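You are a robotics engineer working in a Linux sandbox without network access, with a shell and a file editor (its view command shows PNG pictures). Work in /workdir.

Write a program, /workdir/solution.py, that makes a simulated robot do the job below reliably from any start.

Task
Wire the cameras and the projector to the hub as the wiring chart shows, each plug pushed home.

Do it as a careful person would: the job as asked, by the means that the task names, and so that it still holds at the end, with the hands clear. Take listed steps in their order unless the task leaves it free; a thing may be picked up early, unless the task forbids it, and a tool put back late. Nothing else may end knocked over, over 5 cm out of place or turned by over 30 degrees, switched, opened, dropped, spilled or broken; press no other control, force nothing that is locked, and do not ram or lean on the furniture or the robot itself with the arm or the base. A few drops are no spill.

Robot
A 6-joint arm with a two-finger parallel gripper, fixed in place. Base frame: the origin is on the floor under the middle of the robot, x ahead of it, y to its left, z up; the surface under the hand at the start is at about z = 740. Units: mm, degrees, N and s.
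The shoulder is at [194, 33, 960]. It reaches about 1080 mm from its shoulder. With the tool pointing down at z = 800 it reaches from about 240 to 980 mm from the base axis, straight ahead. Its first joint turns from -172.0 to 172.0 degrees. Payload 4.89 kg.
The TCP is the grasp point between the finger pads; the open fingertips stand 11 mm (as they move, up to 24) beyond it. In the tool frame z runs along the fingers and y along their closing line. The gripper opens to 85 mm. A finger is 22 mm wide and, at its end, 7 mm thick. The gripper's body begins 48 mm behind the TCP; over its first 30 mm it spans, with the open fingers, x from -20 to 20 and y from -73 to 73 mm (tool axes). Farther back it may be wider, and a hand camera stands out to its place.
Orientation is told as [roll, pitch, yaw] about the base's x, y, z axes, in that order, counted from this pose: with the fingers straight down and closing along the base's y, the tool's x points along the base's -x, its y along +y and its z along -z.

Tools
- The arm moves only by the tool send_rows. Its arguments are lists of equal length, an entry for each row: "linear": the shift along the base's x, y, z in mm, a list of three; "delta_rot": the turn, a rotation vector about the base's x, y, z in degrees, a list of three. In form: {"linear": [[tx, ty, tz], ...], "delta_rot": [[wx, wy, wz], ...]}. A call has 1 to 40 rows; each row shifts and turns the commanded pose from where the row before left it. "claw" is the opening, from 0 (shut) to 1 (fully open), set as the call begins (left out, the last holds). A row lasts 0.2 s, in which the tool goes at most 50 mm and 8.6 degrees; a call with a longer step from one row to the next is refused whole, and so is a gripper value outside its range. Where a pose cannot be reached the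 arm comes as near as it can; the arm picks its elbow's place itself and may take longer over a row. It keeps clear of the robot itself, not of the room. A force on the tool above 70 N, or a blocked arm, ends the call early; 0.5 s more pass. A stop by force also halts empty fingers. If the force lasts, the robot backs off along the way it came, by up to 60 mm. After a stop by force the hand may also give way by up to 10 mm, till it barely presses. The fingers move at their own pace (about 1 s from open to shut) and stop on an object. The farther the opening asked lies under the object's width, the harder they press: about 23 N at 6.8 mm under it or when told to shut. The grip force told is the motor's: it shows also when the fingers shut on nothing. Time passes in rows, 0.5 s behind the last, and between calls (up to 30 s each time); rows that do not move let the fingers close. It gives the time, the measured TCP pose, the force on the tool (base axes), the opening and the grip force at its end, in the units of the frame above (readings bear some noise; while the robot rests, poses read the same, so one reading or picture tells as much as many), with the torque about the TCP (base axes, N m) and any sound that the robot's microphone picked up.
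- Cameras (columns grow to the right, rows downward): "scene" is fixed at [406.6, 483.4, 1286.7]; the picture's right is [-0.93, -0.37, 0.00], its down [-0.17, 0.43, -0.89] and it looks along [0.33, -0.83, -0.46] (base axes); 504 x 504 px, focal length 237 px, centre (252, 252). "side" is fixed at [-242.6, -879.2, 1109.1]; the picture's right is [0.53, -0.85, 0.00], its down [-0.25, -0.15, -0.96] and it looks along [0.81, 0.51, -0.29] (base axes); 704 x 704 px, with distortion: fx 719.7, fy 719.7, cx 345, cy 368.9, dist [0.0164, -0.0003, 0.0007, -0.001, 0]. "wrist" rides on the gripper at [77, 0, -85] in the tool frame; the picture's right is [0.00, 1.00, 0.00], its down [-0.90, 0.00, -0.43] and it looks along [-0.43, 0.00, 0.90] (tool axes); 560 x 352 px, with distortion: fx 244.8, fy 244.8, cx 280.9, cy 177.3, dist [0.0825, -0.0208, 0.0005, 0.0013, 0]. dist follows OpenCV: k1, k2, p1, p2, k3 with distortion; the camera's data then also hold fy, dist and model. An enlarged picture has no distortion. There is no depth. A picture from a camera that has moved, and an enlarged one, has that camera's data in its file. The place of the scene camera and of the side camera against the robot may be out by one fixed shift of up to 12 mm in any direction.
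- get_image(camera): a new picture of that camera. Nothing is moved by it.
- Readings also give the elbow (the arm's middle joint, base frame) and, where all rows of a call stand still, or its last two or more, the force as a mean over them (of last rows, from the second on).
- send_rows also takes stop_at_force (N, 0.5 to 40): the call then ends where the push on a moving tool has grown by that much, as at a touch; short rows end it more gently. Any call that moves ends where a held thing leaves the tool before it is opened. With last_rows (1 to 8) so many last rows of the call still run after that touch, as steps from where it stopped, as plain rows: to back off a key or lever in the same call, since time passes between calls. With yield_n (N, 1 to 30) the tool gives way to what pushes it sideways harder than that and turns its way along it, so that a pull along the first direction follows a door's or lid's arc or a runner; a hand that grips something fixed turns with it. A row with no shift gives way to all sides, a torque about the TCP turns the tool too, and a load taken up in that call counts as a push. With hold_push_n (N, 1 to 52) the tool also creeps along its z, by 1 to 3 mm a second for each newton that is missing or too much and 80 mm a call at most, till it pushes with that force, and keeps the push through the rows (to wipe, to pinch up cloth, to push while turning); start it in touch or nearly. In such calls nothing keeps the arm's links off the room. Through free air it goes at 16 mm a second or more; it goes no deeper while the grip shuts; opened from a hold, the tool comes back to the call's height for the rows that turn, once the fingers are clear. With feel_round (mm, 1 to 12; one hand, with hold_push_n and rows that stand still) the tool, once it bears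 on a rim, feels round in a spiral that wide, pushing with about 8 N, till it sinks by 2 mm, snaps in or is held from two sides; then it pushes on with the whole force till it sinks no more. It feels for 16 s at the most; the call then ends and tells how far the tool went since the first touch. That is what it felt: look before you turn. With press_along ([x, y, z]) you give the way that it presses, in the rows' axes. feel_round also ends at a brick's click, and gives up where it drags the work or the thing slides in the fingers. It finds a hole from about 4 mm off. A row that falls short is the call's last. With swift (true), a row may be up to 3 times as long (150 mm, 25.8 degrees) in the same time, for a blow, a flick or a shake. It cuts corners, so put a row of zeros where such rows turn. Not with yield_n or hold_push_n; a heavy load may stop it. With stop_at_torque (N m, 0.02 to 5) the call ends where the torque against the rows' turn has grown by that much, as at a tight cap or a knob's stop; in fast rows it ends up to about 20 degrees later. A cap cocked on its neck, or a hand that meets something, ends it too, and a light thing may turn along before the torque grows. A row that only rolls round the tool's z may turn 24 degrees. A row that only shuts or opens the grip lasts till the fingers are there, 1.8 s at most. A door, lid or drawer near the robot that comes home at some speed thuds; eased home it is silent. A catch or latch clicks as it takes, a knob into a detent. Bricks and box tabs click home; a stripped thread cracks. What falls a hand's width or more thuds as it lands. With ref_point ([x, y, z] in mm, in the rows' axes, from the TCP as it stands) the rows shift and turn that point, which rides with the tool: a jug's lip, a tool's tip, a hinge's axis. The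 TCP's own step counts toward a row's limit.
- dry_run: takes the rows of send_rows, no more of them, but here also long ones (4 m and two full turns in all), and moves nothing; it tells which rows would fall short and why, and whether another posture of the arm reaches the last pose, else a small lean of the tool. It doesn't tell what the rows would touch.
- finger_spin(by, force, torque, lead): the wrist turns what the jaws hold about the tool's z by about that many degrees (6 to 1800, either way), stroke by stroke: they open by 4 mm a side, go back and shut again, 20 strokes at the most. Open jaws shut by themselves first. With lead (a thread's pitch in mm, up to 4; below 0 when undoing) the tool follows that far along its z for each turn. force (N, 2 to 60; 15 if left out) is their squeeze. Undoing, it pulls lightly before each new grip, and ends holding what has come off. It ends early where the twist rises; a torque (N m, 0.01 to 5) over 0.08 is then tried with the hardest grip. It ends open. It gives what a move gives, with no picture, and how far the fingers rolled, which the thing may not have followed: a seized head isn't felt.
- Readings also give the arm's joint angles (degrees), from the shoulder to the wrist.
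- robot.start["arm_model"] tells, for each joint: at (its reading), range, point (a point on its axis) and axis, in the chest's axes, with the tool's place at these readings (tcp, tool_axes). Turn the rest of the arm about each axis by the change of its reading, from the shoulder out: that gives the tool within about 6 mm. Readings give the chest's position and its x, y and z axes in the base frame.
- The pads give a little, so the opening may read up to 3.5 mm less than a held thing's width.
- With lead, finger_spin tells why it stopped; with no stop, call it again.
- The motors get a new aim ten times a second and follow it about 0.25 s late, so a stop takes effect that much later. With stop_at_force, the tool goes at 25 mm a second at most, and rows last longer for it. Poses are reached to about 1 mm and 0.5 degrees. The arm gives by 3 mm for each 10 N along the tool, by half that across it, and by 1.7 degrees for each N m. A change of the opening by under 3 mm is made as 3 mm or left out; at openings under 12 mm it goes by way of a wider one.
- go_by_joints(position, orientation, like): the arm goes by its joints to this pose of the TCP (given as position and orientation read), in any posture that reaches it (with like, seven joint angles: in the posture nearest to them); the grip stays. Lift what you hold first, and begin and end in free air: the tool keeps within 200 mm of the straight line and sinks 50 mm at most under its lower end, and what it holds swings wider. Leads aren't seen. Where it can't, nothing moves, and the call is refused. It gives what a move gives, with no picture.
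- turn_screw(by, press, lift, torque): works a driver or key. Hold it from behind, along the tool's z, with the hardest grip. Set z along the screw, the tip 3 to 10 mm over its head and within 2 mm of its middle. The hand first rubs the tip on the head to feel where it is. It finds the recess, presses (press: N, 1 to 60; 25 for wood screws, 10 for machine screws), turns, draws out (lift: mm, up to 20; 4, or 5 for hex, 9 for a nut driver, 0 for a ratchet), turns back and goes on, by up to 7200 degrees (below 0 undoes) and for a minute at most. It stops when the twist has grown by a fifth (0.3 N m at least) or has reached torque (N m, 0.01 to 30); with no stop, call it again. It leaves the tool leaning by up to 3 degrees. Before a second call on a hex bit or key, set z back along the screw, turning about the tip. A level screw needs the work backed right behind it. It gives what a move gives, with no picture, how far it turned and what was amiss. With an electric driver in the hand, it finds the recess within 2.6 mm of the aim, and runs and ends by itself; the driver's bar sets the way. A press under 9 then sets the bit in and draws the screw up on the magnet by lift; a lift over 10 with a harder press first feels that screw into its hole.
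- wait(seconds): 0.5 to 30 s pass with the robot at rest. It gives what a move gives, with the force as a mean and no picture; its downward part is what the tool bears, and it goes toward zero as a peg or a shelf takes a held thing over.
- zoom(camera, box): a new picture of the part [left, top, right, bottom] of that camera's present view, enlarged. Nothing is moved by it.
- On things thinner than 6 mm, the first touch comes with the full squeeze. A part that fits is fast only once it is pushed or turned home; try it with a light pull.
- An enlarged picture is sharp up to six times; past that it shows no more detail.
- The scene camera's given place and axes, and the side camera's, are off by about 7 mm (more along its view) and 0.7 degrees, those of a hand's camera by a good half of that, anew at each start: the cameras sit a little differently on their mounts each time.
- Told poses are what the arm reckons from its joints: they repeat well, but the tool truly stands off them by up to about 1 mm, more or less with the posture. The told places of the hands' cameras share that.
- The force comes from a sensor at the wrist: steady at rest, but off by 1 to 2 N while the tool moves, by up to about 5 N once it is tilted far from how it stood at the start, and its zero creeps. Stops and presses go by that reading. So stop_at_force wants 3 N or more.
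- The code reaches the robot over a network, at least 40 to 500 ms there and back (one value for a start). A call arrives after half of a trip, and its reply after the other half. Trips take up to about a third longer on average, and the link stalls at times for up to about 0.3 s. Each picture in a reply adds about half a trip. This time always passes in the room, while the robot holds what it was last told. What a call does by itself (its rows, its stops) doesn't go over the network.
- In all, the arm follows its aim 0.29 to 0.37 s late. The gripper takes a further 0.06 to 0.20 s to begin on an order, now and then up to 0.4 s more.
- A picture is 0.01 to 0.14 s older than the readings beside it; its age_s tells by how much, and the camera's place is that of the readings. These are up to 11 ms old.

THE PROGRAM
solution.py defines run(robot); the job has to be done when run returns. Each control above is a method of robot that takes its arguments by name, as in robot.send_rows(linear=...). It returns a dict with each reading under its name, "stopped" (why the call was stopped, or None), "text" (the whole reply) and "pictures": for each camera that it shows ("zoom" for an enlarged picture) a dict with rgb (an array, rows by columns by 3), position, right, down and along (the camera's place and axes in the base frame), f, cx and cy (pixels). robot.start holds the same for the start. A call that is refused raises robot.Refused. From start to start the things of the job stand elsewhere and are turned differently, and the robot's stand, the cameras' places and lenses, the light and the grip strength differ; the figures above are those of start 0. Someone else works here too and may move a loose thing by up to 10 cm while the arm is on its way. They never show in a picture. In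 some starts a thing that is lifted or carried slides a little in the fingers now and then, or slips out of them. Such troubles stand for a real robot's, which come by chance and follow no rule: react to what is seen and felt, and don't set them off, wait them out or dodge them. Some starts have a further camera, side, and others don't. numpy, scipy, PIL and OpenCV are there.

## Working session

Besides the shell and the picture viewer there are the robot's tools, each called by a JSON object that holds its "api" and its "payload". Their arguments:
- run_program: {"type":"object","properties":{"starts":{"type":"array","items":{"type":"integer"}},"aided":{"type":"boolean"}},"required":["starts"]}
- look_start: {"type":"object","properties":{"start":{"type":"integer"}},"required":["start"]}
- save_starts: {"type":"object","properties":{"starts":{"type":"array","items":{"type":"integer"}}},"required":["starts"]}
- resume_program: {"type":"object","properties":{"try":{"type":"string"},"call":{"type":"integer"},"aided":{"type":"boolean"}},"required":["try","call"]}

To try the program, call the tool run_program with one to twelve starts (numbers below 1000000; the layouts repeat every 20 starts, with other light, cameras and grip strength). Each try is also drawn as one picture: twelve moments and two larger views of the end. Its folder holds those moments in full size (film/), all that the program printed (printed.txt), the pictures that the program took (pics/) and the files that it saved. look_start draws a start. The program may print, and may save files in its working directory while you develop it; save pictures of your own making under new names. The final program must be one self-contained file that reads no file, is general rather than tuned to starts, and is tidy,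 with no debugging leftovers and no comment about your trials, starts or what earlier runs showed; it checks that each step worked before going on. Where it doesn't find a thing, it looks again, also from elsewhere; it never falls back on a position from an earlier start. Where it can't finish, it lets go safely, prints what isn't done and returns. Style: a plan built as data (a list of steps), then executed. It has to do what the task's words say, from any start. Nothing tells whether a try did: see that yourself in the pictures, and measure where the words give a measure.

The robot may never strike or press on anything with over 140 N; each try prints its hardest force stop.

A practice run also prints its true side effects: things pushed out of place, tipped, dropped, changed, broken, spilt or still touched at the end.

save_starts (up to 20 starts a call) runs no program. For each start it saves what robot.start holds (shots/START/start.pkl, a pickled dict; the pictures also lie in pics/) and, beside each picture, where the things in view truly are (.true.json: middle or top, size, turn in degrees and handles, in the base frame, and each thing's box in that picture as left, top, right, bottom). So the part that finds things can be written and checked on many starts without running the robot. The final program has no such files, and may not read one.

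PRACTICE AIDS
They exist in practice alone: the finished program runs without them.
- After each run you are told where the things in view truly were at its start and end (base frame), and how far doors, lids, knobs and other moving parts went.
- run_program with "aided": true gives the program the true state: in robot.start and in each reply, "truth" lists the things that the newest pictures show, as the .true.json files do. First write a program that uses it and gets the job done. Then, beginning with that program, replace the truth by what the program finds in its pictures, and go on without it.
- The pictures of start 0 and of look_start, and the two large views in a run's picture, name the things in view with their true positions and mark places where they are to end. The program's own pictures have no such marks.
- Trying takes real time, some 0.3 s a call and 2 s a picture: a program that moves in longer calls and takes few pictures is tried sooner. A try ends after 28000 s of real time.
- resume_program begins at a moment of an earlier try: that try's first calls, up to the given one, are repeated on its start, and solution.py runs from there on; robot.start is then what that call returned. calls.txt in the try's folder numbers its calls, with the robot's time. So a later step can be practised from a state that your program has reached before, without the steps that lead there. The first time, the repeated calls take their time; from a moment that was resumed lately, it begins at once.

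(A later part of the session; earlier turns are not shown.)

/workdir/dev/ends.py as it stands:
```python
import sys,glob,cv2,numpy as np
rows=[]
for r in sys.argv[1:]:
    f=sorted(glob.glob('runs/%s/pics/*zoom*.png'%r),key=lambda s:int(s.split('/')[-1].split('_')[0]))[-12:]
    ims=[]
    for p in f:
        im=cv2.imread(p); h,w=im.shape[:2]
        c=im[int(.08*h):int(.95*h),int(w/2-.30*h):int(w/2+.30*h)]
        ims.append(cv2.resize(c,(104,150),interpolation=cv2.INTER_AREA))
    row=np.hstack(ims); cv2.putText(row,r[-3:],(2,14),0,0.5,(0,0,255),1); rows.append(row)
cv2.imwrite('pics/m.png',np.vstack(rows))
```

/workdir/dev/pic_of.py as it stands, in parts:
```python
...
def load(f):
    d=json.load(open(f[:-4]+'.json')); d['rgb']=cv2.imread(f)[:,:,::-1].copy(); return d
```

{"api": "run_program", "payload": {"starts": [284,285,286,287,288,289,290,291,299,303,307,318]}}

```text
start 284: the program ran to its end; ended at 1328 s after 695 calls; force stops 0; side effects: none; picture: runs/033_start284/film.png
truly, at the start (base frame, mm): blue lead middle [315.0, -411.0, 743.0]; blue plug middle [386.0, -318.0, 745.0], turned -48.0 degrees; blue plug middle [416.0, -353.0, 745.0], turned -49.0 degrees; yellow lead middle [262.0, -737.0, 743.0]; yellow plug middle [288.0, -621.0, 745.0], turned -24.0 degrees; yellow plug middle [331.0, -639.0, 745.0], turned -24.0 degrees; white lead middle [506.0, -222.0, 743.0]; white plug middle [584.0, -135.0, 746.0], turned -53.0 degrees; white plug middle [612.0, -171.0, 746.0], turned -53.0 degrees; red lead middle [393.0, -456.0, 743.0]; red plug middle [500.0, -408.0, 746.0], turned -78.0 degrees; red plug middle [510.0, -453.0, 746.0], turned -77.0 degrees; green lead middle [490.0, -343.0, 759.0]; green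 plug middle [570.0, -275.0, 745.0], turned -66.0 degrees; green plug middle [589.0, -317.0, 745.0], turned -66.0 degrees; purple lead middle [122.0, -609.0, 743.0]
truly, at the end (base frame, mm): blue lead middle [556.0, -359.0, 767.0]; blue plug middle [716.0, -322.0, 785.0], turned -135.0 degrees; blue plug middle [523.0, -515.0, 785.0], turned -135.0 degrees; yellow lead middle [534.0, -386.0, 772.0]; yellow plug middle [497.0, -544.0, 785.0], turned -135.0 degrees; yellow plug middle [691.0, -350.0, 785.0], turned 45.0 degrees; white lead middle [477.0, -423.0, 762.0]; white plug middle [623.0, -415.0, 785.0], turned -134.0 degrees; white plug middle [469.0, -569.0, 785.0], turned -135.0 degrees; red lead middle [447.0, -450.0, 762.0]; red plug middle [592.0, -446.0, 785.0], turned -135.0 degrees; red plug middle [442.0, -596.0, 785.0], turned -135.0 degrees; green lead middle [309.0, -610.0, 763.0]; green plug middle [415.0, -623.0, 785.0], turned -135.0 degrees; green plug middle [320.0, -718.0, 785.0], turned -135.0 degrees; purple lead middle [267.0, -621.0, 759.0]
Trouble: the lead has slipped out of the fingers
Done: all twelve plugs are home.

start 285: the program ran to its end; ended at 1225 s after 651 calls; force stops 0; side effects: none; picture: runs/033_start285/film.png
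truly, at the start (base frame, mm): blue lead middle [439.0, -431.0, 743.0]; blue plug middle [482.0, -319.0, 745.0], turned -31.0 degrees; blue plug middle [518.0, -349.0, 745.0], turned -28.0 degrees; yellow lead middle [328.0, -754.0, 743.0]; yellow plug middle [337.0, -635.0, 745.0], turned -15.0 degrees; yellow plug middle [381.0, -647.0, 745.0], turned -15.0 degrees; white lead middle [604.0, -230.0, 743.0]; white plug middle [670.0, -133.0, 746.0], turned -46.0 degrees; white plug middle [702.0, -166.0, 746.0], turned -46.0 degrees; red lead middle [445.0, -538.0, 743.0]; red plug middle [525.0, -458.0, 746.0], turned -57.0 degrees; red plug middle [550.0, -481.0, 746.0], turned -53.0 degrees; green lead middle [754.0, -338.0, 743.0]; green plug middle [815.0, -243.0, 745.0], turned -37.0 degrees; green plug middle [852.0, -271.0, 745.0], turned -37.0 degrees; purple lead middle [212.0, -530.0, 742.0]
truly, at the end (base frame, mm): blue lead middle [634.0, -365.0, 772.0]; blue plug middle [593.0, -516.0, 785.0], turned -135.0 degrees; blue plug middle [787.0, -322.0, 785.0], turned -135.0 degrees; yellow lead middle [601.0, -385.0, 766.0]; yellow plug middle [762.0, -351.0, 785.0], turned -135.0 degrees; yellow plug middle [568.0, -544.0, 785.0], turned -136.0 degrees; white lead middle [547.0, -423.0, 762.0]; white plug middle [693.0, -415.0, 785.0], turned -134.0 degrees; white plug middle [540.0, -569.0, 785.0], turned -135.0 degrees; red lead middle [518.0, -451.0, 760.0]; red plug middle [663.0, -446.0, 785.0], turned -135.0 degrees; red plug middle [513.0, -596.0, 785.0], turned -135.0 degrees; green lead middle [385.0, -598.0, 765.0]; green plug middle [391.0, -718.0, 785.0], turned -135.0 degrees; green plug middle [486.0, -623.0, 785.0], turned -135.0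 degrees; purple lead middle [336.0, -620.0, 761.0]
Done: all twelve plugs are home.

start 286: the program ran to its end; ended at 1318 s after 666 calls; force stops 0; side effects: none; picture: runs/033_start286/film.png
truly, at the start (base frame, mm): blue lead middle [262.0, -474.0, 743.0]; blue plug middle [329.0, -382.0, 746.0], turned -51.0 degrees; blue plug middle [358.0, -417.0, 745.0], turned -51.0 degrees; yellow lead middle [214.0, -809.0, 743.0]; yellow plug middle [252.0, -696.0, 745.0], turned -30.0 degrees; yellow plug middle [292.0, -718.0, 745.0], turned -30.0 degrees; white lead middle [400.0, -324.0, 743.0]; white plug middle [465.0, -228.0, 746.0], turned -56.0 degrees; white plug middle [491.0, -266.0, 746.0], turned -56.0 degrees; red lead middle [377.0, -618.0, 743.0]; red plug middle [402.0, -507.0, 746.0], turned -17.0 degrees; red plug middle [446.0, -520.0, 746.0], turned -17.0 degrees; green lead middle [610.0, -335.0, 743.0]; green plug middle [692.0, -251.0, 745.0], turned -56.0 degrees; green plug middle [718.0, -289.0, 745.0], turned -56.0 degrees; purple lead middle [107.0, -615.0, 743.0]
truly, at the end (base frame, mm): blue lead middle [520.0, -393.0, 767.0]; blue plug middle [681.0, -357.0, 785.0], turned -135.0 degrees; blue plug middle [487.0, -551.0, 785.0], turned -135.0 degrees; yellow lead middle [502.0, -430.0, 772.0]; yellow plug middle [462.0, -579.0, 785.0], turned -135.0 degrees; yellow plug middle [656.0, -386.0, 785.0], turned -135.0 degrees; white lead middle [438.0, -463.0, 761.0]; white plug middle [588.0, -450.0, 785.0], turned -135.0 degrees; white plug middle [433.0, -605.0, 785.0], turned -135.0 degrees; red lead middle [415.0, -483.0, 762.0]; red plug middle [556.0, -482.0, 785.0], turned -135.0 degrees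; red plug middle [407.0, -632.0, 785.0], turned -135.0 degrees; green lead middle [258.0, -627.0, 762.0]; green plug middle [380.0, -658.0, 785.0], turned -135.0 degrees; green plug middle [285.0, -753.0, 785.0], turned -135.0 degrees; purple lead middle [230.0, -655.0, 762.0]
Done: all twelve plugs are home.

start 287: the program ran to its end; ended at 1349 s after 705 calls; force stops 0; side effects: none; picture: runs/033_start287/film.png
truly, at the start (base frame, mm): blue lead middle [297.0, -555.0, 744.0]; blue plug middle [386.0, -482.0, 745.0], turned -63.0 degrees; blue plug middle [407.0, -523.0, 745.0], turned -63.0 degrees; yellow lead middle [196.0, -782.0, 744.0]; yellow plug middle [296.0, -720.0, 745.0], turned 126.0 degrees; yellow plug middle [305.0, -753.0, 746.0], turned 99.0 degrees; white lead middle [473.0, -424.0, 743.0]; white plug middle [538.0, -327.0, 746.0], turned -45.0 degrees; white plug middle [571.0, -360.0, 746.0], turned -45.0 degrees; red lead middle [252.0, -654.0, 743.0]; red plug middle [332.0, -563.0, 746.0], turned -52.0 degrees; red plug middle [353.0, -605.0, 746.0], turned -50.0 degrees; green lead middle [647.0, -503.0, 743.0]; green plug middle [678.0, -399.0, 745.0], turned -14.0 degrees; green plug middle [722.0, -410.0, 745.0], turned -14.0 degrees; purple lead middle [118.0, -697.0, 745.0]
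truly, at the end (base frame, mm): blue lead middle [565.0, -496.0, 770.0]; blue plug middle [522.0, -657.0, 785.0], turned -135.0 degrees; blue plug middle [716.0, -463.0, 785.0], turned 45.0 degrees; yellow lead middle [539.0, -536.0, 772.0]; yellow plug middle [691.0, -492.0, 785.0], turned 45.0 degrees; yellow plug middle [497.0, -686.0, 785.0], turned 45.0 degrees; white lead middle [477.0, -564.0, 762.0]; white plug middle [623.0, -556.0, 785.0], turned -135.0 degrees; white plug middle [469.0, -711.0, 785.0], turned -135.0 degrees; red lead middle [446.0, -593.0, 761.0]; red plug middle [592.0, -588.0, 785.0], turned -135.0 degrees; red plug middle [442.0, -738.0, 785.0], turned -135.0 degrees; green lead middle [299.0, -729.0, 770.0]; green plug middle [415.0, -765.0, 785.0], turned -135.0 degrees; green plug middle [320.0, -859.0, 785.0], turned -135.0 degrees; purple lead middle [272.0, -767.0, 772.0]
Done: all twelve plugs are home.

start 288: the program ran to its end; ended at 1270 s after 655 calls; force stops 0; side effects: none; picture: runs/033_start288/film.png
truly, at the start (base frame, mm): blue lead middle [235.0, -383.0, 743.0]; blue plug middle [335.0, -323.0, 745.0], turned -70.0 degrees; blue plug middle [351.0, -366.0, 745.0], turned -70.0 degrees; yellow lead middle [243.0, -679.0, 743.0]; yellow plug middle [268.0, -562.0, 745.0], turned -23.0 degrees; yellow plug middle [310.0, -580.0, 745.0], turned -23.0 degrees; white lead middle [475.0, -158.0, 743.0]; white plug middle [539.0, -60.0, 746.0], turned -45.0 degrees; white plug middle [572.0, -92.0, 746.0], turned -45.0 degrees; red lead middle [383.0, -395.0, 743.0]; red plug middle [463.0, -308.0, 746.0], turned -54.0 degrees; red plug middle [490.0, -346.0, 746.0], turned -54.0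 degrees; green lead middle [573.0, -297.0, 743.0]; green plug middle [641.0, -231.0, 745.0], turned -29.0 degrees; green plug middle [682.0, -253.0, 745.0], turned -29.0 degrees; purple lead middle [61.0, -568.0, 742.0]
truly, at the end (base frame, mm): blue lead middle [558.0, -287.0, 766.0]; blue plug middle [716.0, -251.0, 785.0], turned -135.0 degrees; blue plug middle [523.0, -445.0, 785.0], turned -135.0 degrees; yellow lead middle [531.0, -314.0, 765.0]; yellow plug middle [691.0, -280.0, 785.0], turned -135.0 degrees; yellow plug middle [497.0, -473.0, 785.0], turned -135.0 degrees; white lead middle [477.0, -352.0, 762.0]; white plug middle [623.0, -344.0, 785.0], turned -134.0 degrees; white plug middle [469.0, -499.0, 785.0], turned -136.0 degrees; red lead middle [447.0, -380.0, 762.0]; red plug middle [592.0, -376.0, 785.0], turned -135.0 degrees; red plug middle [442.0, -526.0, 785.0], turned -135.0 degrees; green lead middle [317.0, -509.0, 762.0]; green plug middle [415.0, -552.0, 785.0], turned -135.0 degrees; green plug middle [320.0, -647.0, 785.0], turned -135.0 degrees; purple lead middle [265.0, -549.0, 762.0]
Done: all twelve plugs are home.

start 289: the program ran to its end; ended at 1293 s after 697 calls; force stops 0; side effects: none; picture: runs/033_start289/film.png
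truly, at the start (base frame, mm): blue lead middle [323.0, -538.0, 743.0]; blue plug middle [408.0, -457.0, 745.0], turned -58.0 degrees; blue plug middle [432.0, -496.0, 745.0], turned -58.0 degrees; yellow lead middle [251.0, -857.0, 743.0]; yellow plug middle [280.0, -741.0, 745.0], turned -25.0 degrees; yellow plug middle [322.0, -761.0, 745.0], turned -25.0 degrees; white lead middle [553.0, -422.0, 743.0]; white plug middle [552.0, -305.0, 746.0], turned -11.0 degrees; white plug middle [597.0, -313.0, 746.0], turned -11.0 degrees; red lead middle [455.0, -648.0, 743.0]; red plug middle [464.0, -531.0, 746.0], turned -16.0 degrees; red plug middle [509.0, -543.0, 746.0], turned -16.0 degrees; green lead middle [569.0, -521.0, 744.0]; green plug middle [637.0, -439.0, 745.0], turned -53.0 degrees; green plug middle [664.0, -476.0, 745.0], turned -53.0 degrees; purple lead middle [147.0, -686.0, 743.0]
truly, at the end (base frame, mm): blue lead middle [598.0, -472.0, 773.0]; blue plug middle [752.0, -428.0, 785.0], turned 45.0 degrees; blue plug middle [558.0, -622.0, 785.0], turned 45.0 degrees; yellow lead middle [566.0, -491.0, 765.0]; yellow plug middle [726.0, -456.0, 785.0], turned -135.0 degrees; yellow plug middle [533.0, -650.0, 785.0], turned -135.0 degrees; white lead middle [513.0, -529.0, 762.0]; white plug middle [658.0, -521.0, 785.0], turned -135.0 degrees; white plug middle [504.0, -675.0, 785.0], turned -135.0 degrees; red lead middle [482.0, -557.0, 762.0]; red plug middle [627.0, -552.0, 785.0], turned -135.0 degrees; red plug middle [477.0, -702.0, 785.0], turned -135.0 degrees; green lead middle [337.0, -701.0, 761.0]; green plug middle [450.0, -729.0, 785.0], turned -135.0 degrees; green plug middle [356.0, -824.0, 785.0], turned -135.0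 degrees; purple lead middle [301.0, -726.0, 761.0]
Done: all twelve plugs are home.

start 290: the program ran to its end; ended at 1341 s after 682 calls; force stops 0; side effects: none; picture: runs/033_start290/film.png
truly, at the start (base frame, mm): blue lead middle [149.0, -455.0, 743.0]; blue plug middle [253.0, -402.0, 745.0], turned -74.0 degrees; blue plug middle [265.0, -446.0, 745.0], turned -74.0 degrees; yellow lead middle [93.0, -689.0, 743.0]; yellow plug middle [198.0, -632.0, 745.0], turned -72.0 degrees; yellow plug middle [212.0, -676.0, 745.0], turned -72.0 degrees; white lead middle [377.0, -264.0, 743.0]; white plug middle [466.0, -189.0, 746.0], turned -61.0 degrees; white plug middle [489.0, -229.0, 746.0], turned -61.0 degrees; red lead middle [364.0, -544.0, 743.0]; red plug middle [380.0, -429.0, 746.0], turned -17.0 degrees; red plug middle [424.0, -443.0, 746.0], turned -17.0 degrees; green lead middle [469.0, -346.0, 743.0]; green plug middle [545.0, -257.0, 745.0], turned -52.0 degrees; green plug middle [573.0, -293.0, 745.0], turned -52.0 degrees; purple lead middle [22.0, -581.0, 743.0]
truly, at the end (base frame, mm): blue lead middle [452.0, -393.0, 765.0]; blue plug middle [610.0, -357.0, 785.0], turned -135.0 degrees; blue plug middle [417.0, -551.0, 785.0], turned -135.0 degrees; yellow lead middle [425.0, -421.0, 764.0]; yellow plug middle [585.0, -386.0, 785.0], turned -135.0 degrees; yellow plug middle [391.0, -579.0, 785.0], turned -135.0 degrees; white lead middle [371.0, -458.0, 761.0]; white plug middle [517.0, -450.0, 785.0], turned -135.0 degrees; white plug middle [363.0, -605.0, 785.0], turned -135.0 degrees; red lead middle [342.0, -485.0, 761.0]; red plug middle [486.0, -482.0, 785.0], turned -135.0 degrees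; red plug middle [336.0, -632.0, 785.0], turned -135.0 degrees; green lead middle [187.0, -628.0, 762.0]; green plug middle [309.0, -659.0, 785.0], turned -135.0 degrees; green plug middle [214.0, -753.0, 784.0], turned -135.0 degrees; purple lead middle [157.0, -657.0, 761.0]
Done: all twelve plugs are home.

start 291: the program ran to its end; ended at 1235 s after 661 calls; force stops 0; side effects: none; picture: runs/033_start291/film.png
truly, at the start (base frame, mm): blue lead middle [311.0, -510.0, 743.0]; blue plug middle [382.0, -417.0, 746.0], turned -49.0 degrees; blue plug middle [413.0, -451.0, 745.0], turned -49.0 degrees; yellow lead middle [234.0, -839.0, 743.0]; yellow plug middle [264.0, -723.0, 745.0], turned -25.0 degrees; yellow plug middle [305.0, -742.0, 745.0], turned -25.0 degrees; white lead middle [439.0, -377.0, 743.0]; white plug middle [483.0, -294.0, 746.0], turned -33.0 degrees; white plug middle [521.0, -320.0, 746.0], turned -33.0 degrees; red lead middle [327.0, -583.0, 743.0]; red plug middle [417.0, -507.0, 746.0], turned -61.0 degrees; red plug middle [439.0, -547.0, 746.0], turned -61.0 degrees; green lead middle [571.0, -408.0, 743.0]; green plug middle [596.0, -293.0, 745.0], turned -23.0 degrees; green plug middle [638.0, -311.0, 745.0], turned -23.0 degrees; purple lead middle [53.0, -700.0, 743.0]
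truly, at the end (base frame, mm): blue lead middle [523.0, -465.0, 763.0]; blue plug middle [681.0, -428.0, 785.0], turned -135.0 degrees; blue plug middle [487.0, -622.0, 785.0], turned -135.0 degrees; yellow lead middle [504.0, -499.0, 766.0]; yellow plug middle [462.0, -650.0, 785.0], turned -135.0 degrees; yellow plug middle [656.0, -456.0, 785.0], turned -135.0 degrees; white lead middle [449.0, -534.0, 758.0]; white plug middle [587.0, -521.0, 785.0], turned -135.0 degrees; white plug middle [433.0, -675.0, 785.0], turned -135.0 degrees; red lead middle [413.0, -557.0, 760.0]; red plug middle [557.0, -552.0, 785.0], turned -135.0 degrees; red plug middle [407.0, -702.0, 785.0], turned -135.0 degrees; green lead middle [258.0, -699.0, 762.0]; green plug middle [380.0, -729.0, 785.0], turned -135.0 degrees; green plug middle [285.0, -824.0, 785.0], turned -135.0 degrees; purple lead middle [230.0, -726.0, 762.0]
Done: all twelve plugs are home.

start 299: the program ran to its end; ended at 1350 s after 720 calls; force stops 0; side effects: none; picture: runs/033_start299/film.png
truly, at the start (base frame, mm): blue lead middle [196.0, -413.0, 743.0]; blue plug middle [298.0, -355.0, 745.0], turned -72.0 degrees; blue plug middle [312.0, -399.0, 745.0], turned -72.0 degrees; yellow lead middle [155.0, -709.0, 743.0]; yellow plug middle [183.0, -593.0, 745.0], turned -25.0 degrees; yellow plug middle [225.0, -612.0, 746.0], turned -25.0 degrees; white lead middle [406.0, -367.0, 743.0]; white plug middle [471.0, -270.0, 746.0], turned -45.0 degrees; white plug middle [503.0, -303.0, 746.0], turned -45.0 degrees; red lead middle [252.0, -547.0, 743.0]; red plug middle [340.0, -509.0, 746.0], turned -76.0 degrees; red plug middle [351.0, -553.0, 746.0], turned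 -76.0 degrees; green lead middle [610.0, -348.0, 795.0]; green plug middle [665.0, -279.0, 745.0], turned -54.0 degrees; green plug middle [693.0, -316.0, 745.0], turned -54.0 degrees; purple lead middle [34.0, -623.0, 743.0]
truly, at the end (base frame, mm): blue lead middle [451.0, -393.0, 765.0]; blue plug middle [610.0, -357.0, 785.0], turned -135.0 degrees; blue plug middle [416.0, -551.0, 785.0], turned -135.0 degrees; yellow lead middle [433.0, -430.0, 769.0]; yellow plug middle [391.0, -579.0, 785.0], turned -135.0 degrees; yellow plug middle [585.0, -386.0, 785.0], turned -135.0 degrees; white lead middle [371.0, -458.0, 761.0]; white plug middle [517.0, -451.0, 785.0], turned -135.0 degrees; white plug middle [362.0, -605.0, 785.0], turned -135.0 degrees; red lead middle [362.0, -491.0, 762.0]; red plug middle [486.0, -482.0, 785.0], turned -135.0 degrees; red plug middle [336.0, -632.0, 785.0], turned -135.0 degrees; green lead middle [205.0, -629.0, 788.0]; green plug middle [214.0, -753.0, 785.0], turned -136.0 degrees; green plug middle [309.0, -658.0, 785.0], turned -135.0 degrees; purple lead middle [158.0, -657.0, 761.0]
Done: all twelve plugs are home.

start 303: the program ran to its end; ended at 1352 s after 707 calls; force stops 0; side effects: none; picture: runs/033_start303/film.png
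truly, at the start (base frame, mm): blue lead middle [596.0, -453.0, 744.0]; blue plug middle [666.0, -363.0, 746.0], turned -53.0 degrees; blue plug middle [702.0, -394.0, 745.0], turned -49.0 degrees; yellow lead middle [335.0, -675.0, 744.0]; yellow plug middle [449.0, -625.0, 745.0], turned -76.0 degrees; yellow plug middle [450.0, -675.0, 745.0], turned -75.0 degrees; white lead middle [757.0, -295.0, 744.0]; white plug middle [796.0, -186.0, 746.0], turned -34.0 degrees; white plug middle [837.0, -209.0, 746.0], turned -33.0 degrees; red lead middle [457.0, -553.0, 743.0]; red plug middle [529.0, -460.0, 746.0], turned -49.0 degrees; red plug middle [559.0, -495.0, 746.0], turned -49.0 degrees; green lead middle [669.0, -352.0, 743.0]; green plug middle [718.0, -247.0, 745.0], turned -37.0 degrees; green plug middle [757.0, -275.0, 745.0], turned -35.0 degrees; purple lead middle [246.0, -716.0, 743.0]
truly, at the end (base frame, mm): blue lead middle [663.0, -395.0, 762.0]; blue plug middle [822.0, -357.0, 785.0], turned -135.0 degrees; blue plug middle [629.0, -551.0, 785.0], turned -135.0 degrees; yellow lead middle [638.0, -418.0, 766.0]; yellow plug middle [797.0, -386.0, 785.0], turned -135.0 degrees; yellow plug middle [603.0, -580.0, 785.0], turned -135.0 degrees; white lead middle [585.0, -457.0, 762.0]; white plug middle [729.0, -450.0, 785.0], turned -135.0 degrees; white plug middle [575.0, -605.0, 785.0], turned -135.0 degrees; red lead middle [561.0, -501.0, 760.0]; red plug middle [548.0, -632.0, 786.0], turned -135.0 degrees; red plug middle [698.0, -482.0, 785.0], turned -135.0 degrees; green lead middle [399.0, -628.0, 762.0]; green plug middle [521.0, -658.0, 785.0], turned -135.0 degrees; green plug middle [426.0, -753.0, 785.0], turned -135.0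 degrees; purple lead middle [372.0, -655.0, 762.0]
Done: all twelve plugs are home.

start 307: the program ran to its end; ended at 1275 s after 681 calls; force stops 0; side effects: none; picture: runs/033_start307/film.png
truly, at the start (base frame, mm): blue lead middle [297.0, -555.0, 744.0]; blue plug middle [386.0, -482.0, 745.0], turned -63.0 degrees; blue plug middle [407.0, -523.0, 745.0], turned -63.0 degrees; yellow lead middle [196.0, -782.0, 744.0]; yellow plug middle [296.0, -720.0, 745.0], turned 126.0 degrees; yellow plug middle [305.0, -753.0, 746.0], turned 99.0 degrees; white lead middle [473.0, -424.0, 743.0]; white plug middle [538.0, -327.0, 746.0], turned -45.0 degrees; white plug middle [571.0, -360.0, 746.0], turned -45.0 degrees; red lead middle [252.0, -654.0, 743.0]; red plug middle [332.0, -563.0, 746.0], turned -52.0 degrees; red plug middle [353.0, -605.0, 746.0], turned -50.0 degrees; green lead middle [647.0, -503.0, 743.0]; green plug middle [678.0, -399.0, 745.0], turned -14.0 degrees; green plug middle [722.0, -410.0, 745.0], turned -14.0 degrees; purple lead middle [118.0, -697.0, 745.0]
truly, at the end (base frame, mm): blue lead middle [555.0, -500.0, 766.0]; blue plug middle [716.0, -463.0, 785.0], turned -135.0 degrees; blue plug middle [523.0, -657.0, 785.0], turned -135.0 degrees; yellow lead middle [537.0, -536.0, 772.0]; yellow plug middle [691.0, -492.0, 785.0], turned 45.0 degrees; yellow plug middle [497.0, -685.0, 785.0], turned 45.0 degrees; white lead middle [477.0, -564.0, 762.0]; white plug middle [623.0, -556.0, 785.0], turned -135.0 degrees; white plug middle [469.0, -711.0, 785.0], turned -135.0 degrees; red lead middle [447.0, -593.0, 760.0]; red plug middle [592.0, -588.0, 785.0], turned -135.0 degrees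; red plug middle [442.0, -738.0, 785.0], turned -135.0 degrees; green lead middle [299.0, -728.0, 770.0]; green plug middle [415.0, -764.0, 785.0], turned -135.0 degrees; green plug middle [320.0, -859.0, 785.0], turned -135.0 degrees; purple lead middle [273.0, -767.0, 772.0]
Done: all twelve plugs are home.

start 318: the program ran to its end; ended at 1238 s after 680 calls; force stops 0; side effects: none; picture: runs/033_start318/film.png
truly, at the start (base frame, mm): blue lead middle [484.0, -528.0, 744.0]; blue plug middle [511.0, -412.0, 745.0], turned -22.0 degrees; blue plug middle [554.0, -436.0, 748.0], turned -25.0 degrees; yellow lead middle [399.0, -808.0, 743.0]; yellow plug middle [442.0, -697.0, 746.0], turned -31.0 degrees; yellow plug middle [481.0, -720.0, 745.0], turned -31.0 degrees; white lead middle [595.0, -306.0, 743.0]; white plug middle [697.0, -250.0, 746.0], turned -73.0 degrees; white plug middle [711.0, -294.0, 746.0], turned -73.0 degrees; red lead middle [461.0, -656.0, 744.0]; red plug middle [485.0, -542.0, 746.0], turned -24.0 degrees; red plug middle [530.0, -560.0, 746.0], turned -24.0 degrees; green lead middle [571.0, -468.0, 743.0]; green plug middle [652.0, -385.0, 745.0], turned -55.0 degrees; green plug middle [679.0, -423.0, 745.0], turned -56.0 degrees; purple lead middle [264.0, -749.0, 743.0]
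truly, at the end (base frame, mm): blue lead middle [662.0, -465.0, 767.0]; blue plug middle [822.0, -428.0, 785.0], turned -135.0 degrees; blue plug middle [628.0, -622.0, 785.0], turned -135.0 degrees; yellow lead middle [641.0, -492.0, 770.0]; yellow plug middle [604.0, -650.0, 785.0], turned -135.0 degrees; yellow plug middle [797.0, -456.0, 785.0], turned 45.0 degrees; white lead middle [583.0, -529.0, 762.0]; white plug middle [729.0, -521.0, 785.0], turned -135.0 degrees; white plug middle [575.0, -675.0, 785.0], turned -135.0 degrees; red lead middle [554.0, -556.0, 761.0]; red plug middle [698.0, -552.0, 785.0], turned -135.0 degrees; red plug middle [548.0, -702.0, 785.0], turned -135.0 degrees; green lead middle [400.0, -698.0, 762.0]; green plug middle [521.0, -729.0, 785.0], turned -135.0 degrees; green plug middle [426.0, -824.0, 785.0], turned -135.0 degrees; purple lead middle [372.0, -725.0, 761.0]
Done: all twelve plugs are home.
```

```bash
cd /workdir; python3 dev/ends.py $(cd runs; ls -d 033_*| head -6); cp pics/m.png pics/m1.png; python3 dev/ends.py $(cd runs; ls -d 033_*| tail -6); cp pics/m.png pics/m2.png
python3 - <<'E'
import glob,cv2,json,numpy as np
# the survey pictures of the two tries with a slip: middle one of each survey
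out=[]
for r in ('032_start279','033_start284'):
    fs=sorted(glob.glob('runs/%s/pics/*zoom.json'%r),key=lambda s:int(s.split('/')[-1].split('_')[0]))
    hi=[f for f in fs if json.load(open(f))['position'][2]>1100]
    groups=[]
    for f in hi:
        n=int(f.split('/')[-1].split('_')[0])
        if groups and n-groups[-1][-1][0]<9: groups[-1].append((n,f))
        else: groups.append([(n,f)])
    ims=[]
    for g in groups:
        n,f=g[len(g)//2]
        im=cv2.resize(cv2.imread(f.replace('.json','.png')),(320,200),interpolation=cv2.INTER_AREA); cv2.putText(im,'%s %d'%(r[-3:],n),(2,14),0,0.5,(0,0,255),1); ims.append(im)
    print(r,[g[0][0] for g in groups])
    while len(ims)%5: ims.append(ims[0]*0)
    out+=[np.hstack(ims[i:i+5]) for i in range(0,len(ims),5)]
cv2.imwrite('pics/m3.png',np.vstack(out))
E
md5sum solution.py runs/032_start272/solution.py runs/033_start318/solution.py
```

```text
032_start279 [57, 127, 178, 230, 278, 329, 390, 439, 469, 557, 595, 652, 716, 767]
033_start284 [57, 117, 172, 225, 273, 334, 383, 434, 463, 516, 566, 622, 669]
9feecd796cc00278ee69530ee04a52ab  solution.py
9feecd796cc00278ee69530ee04a52ab  runs/032_start272/solution.py
9feecd796cc00278ee69530ee04a52ab  runs/033_start318/solution.py
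```

View /workdir/pics/m1.png

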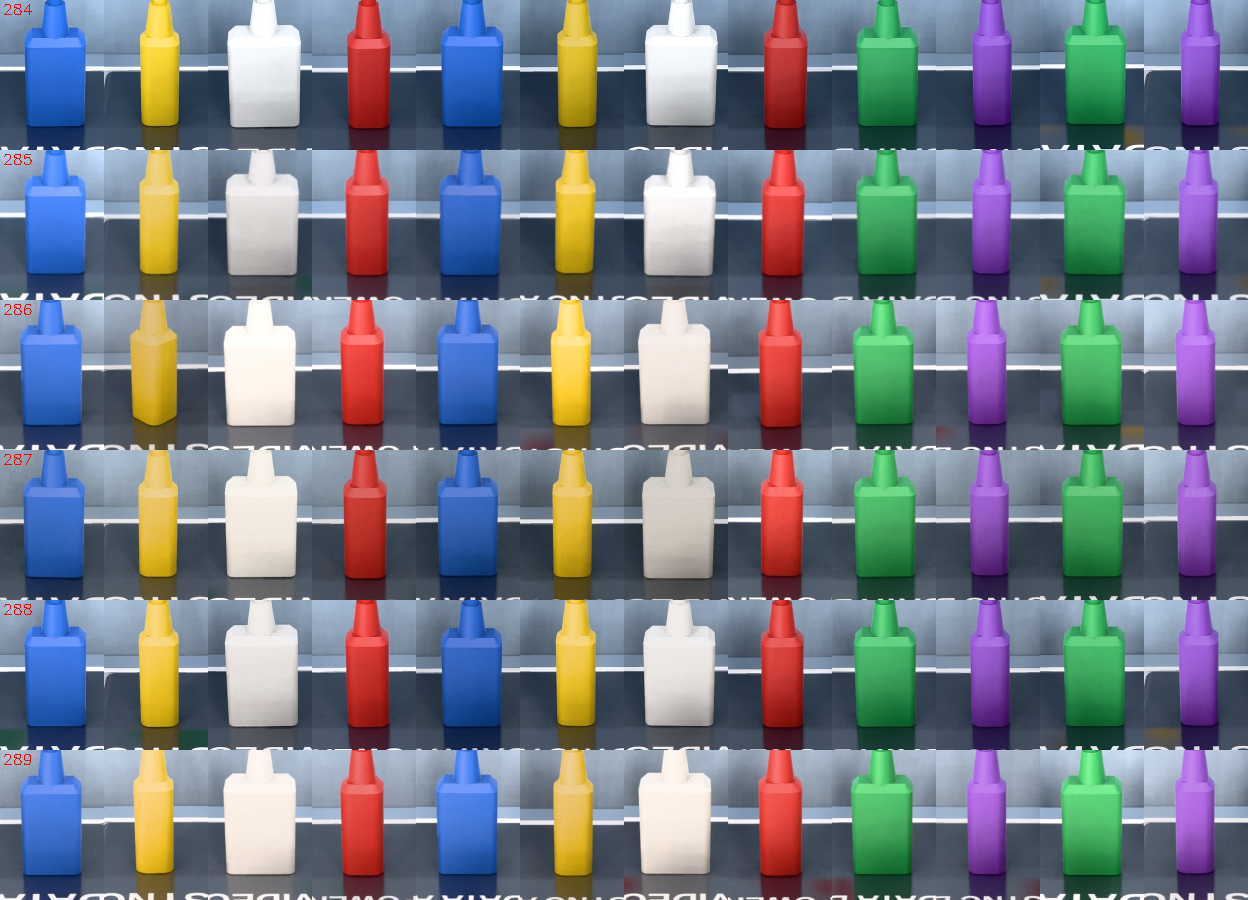

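View /workdir/pics/m2.png

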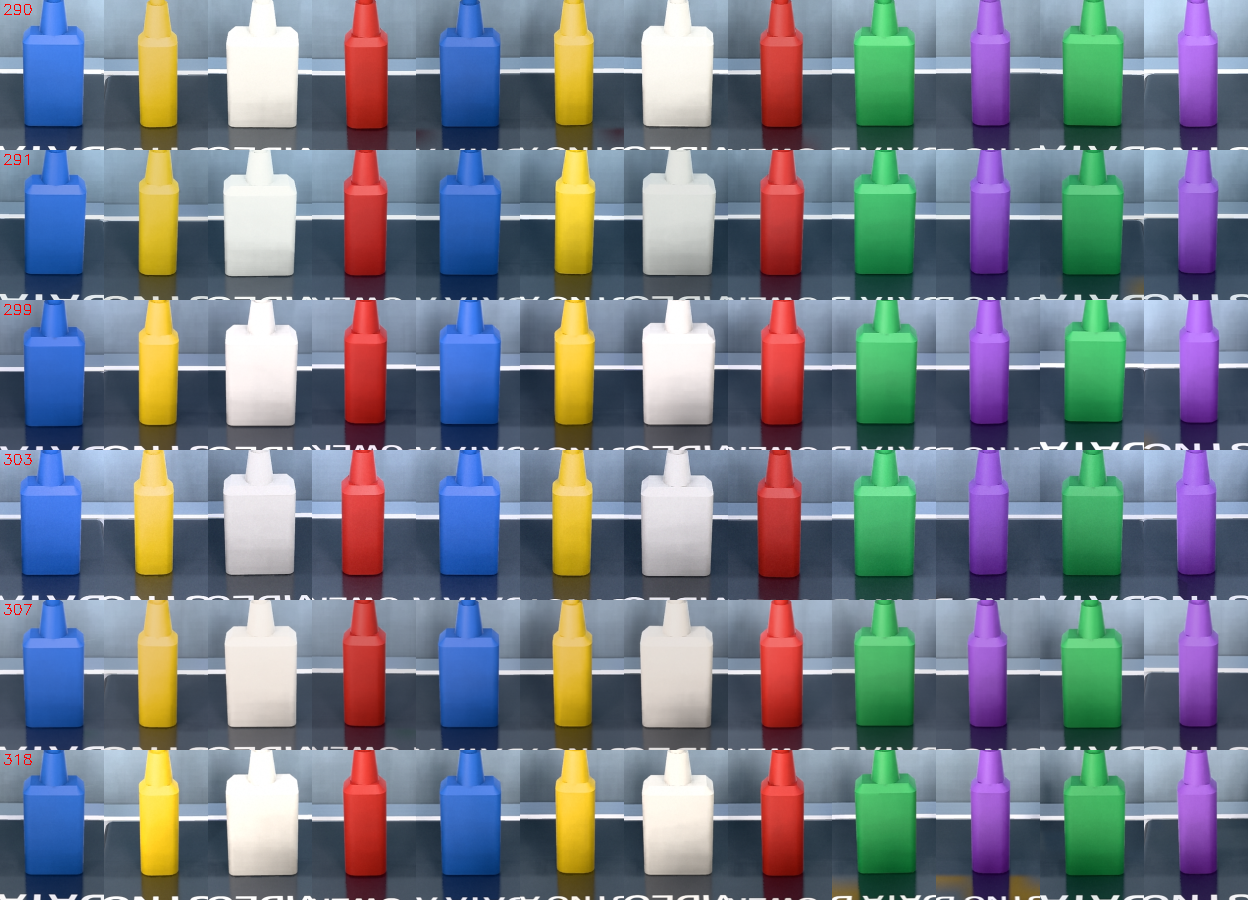

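View /workdir/pics/m3.png

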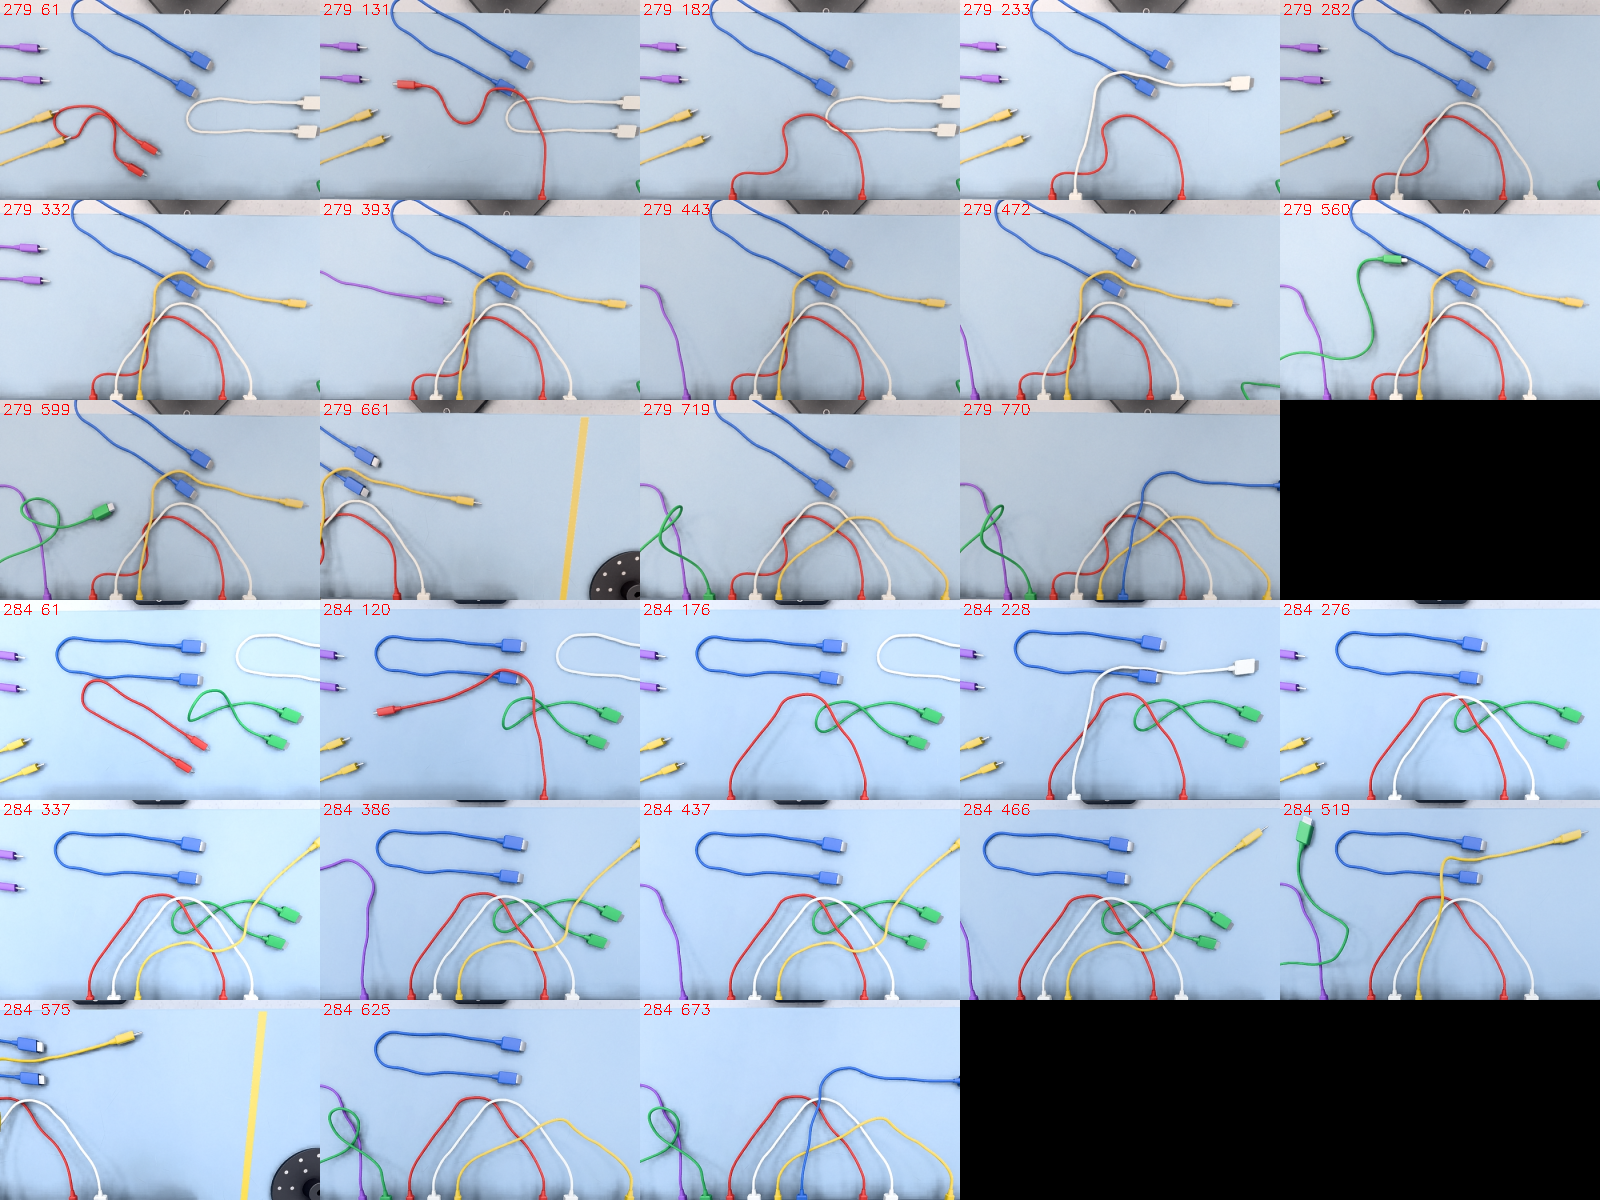

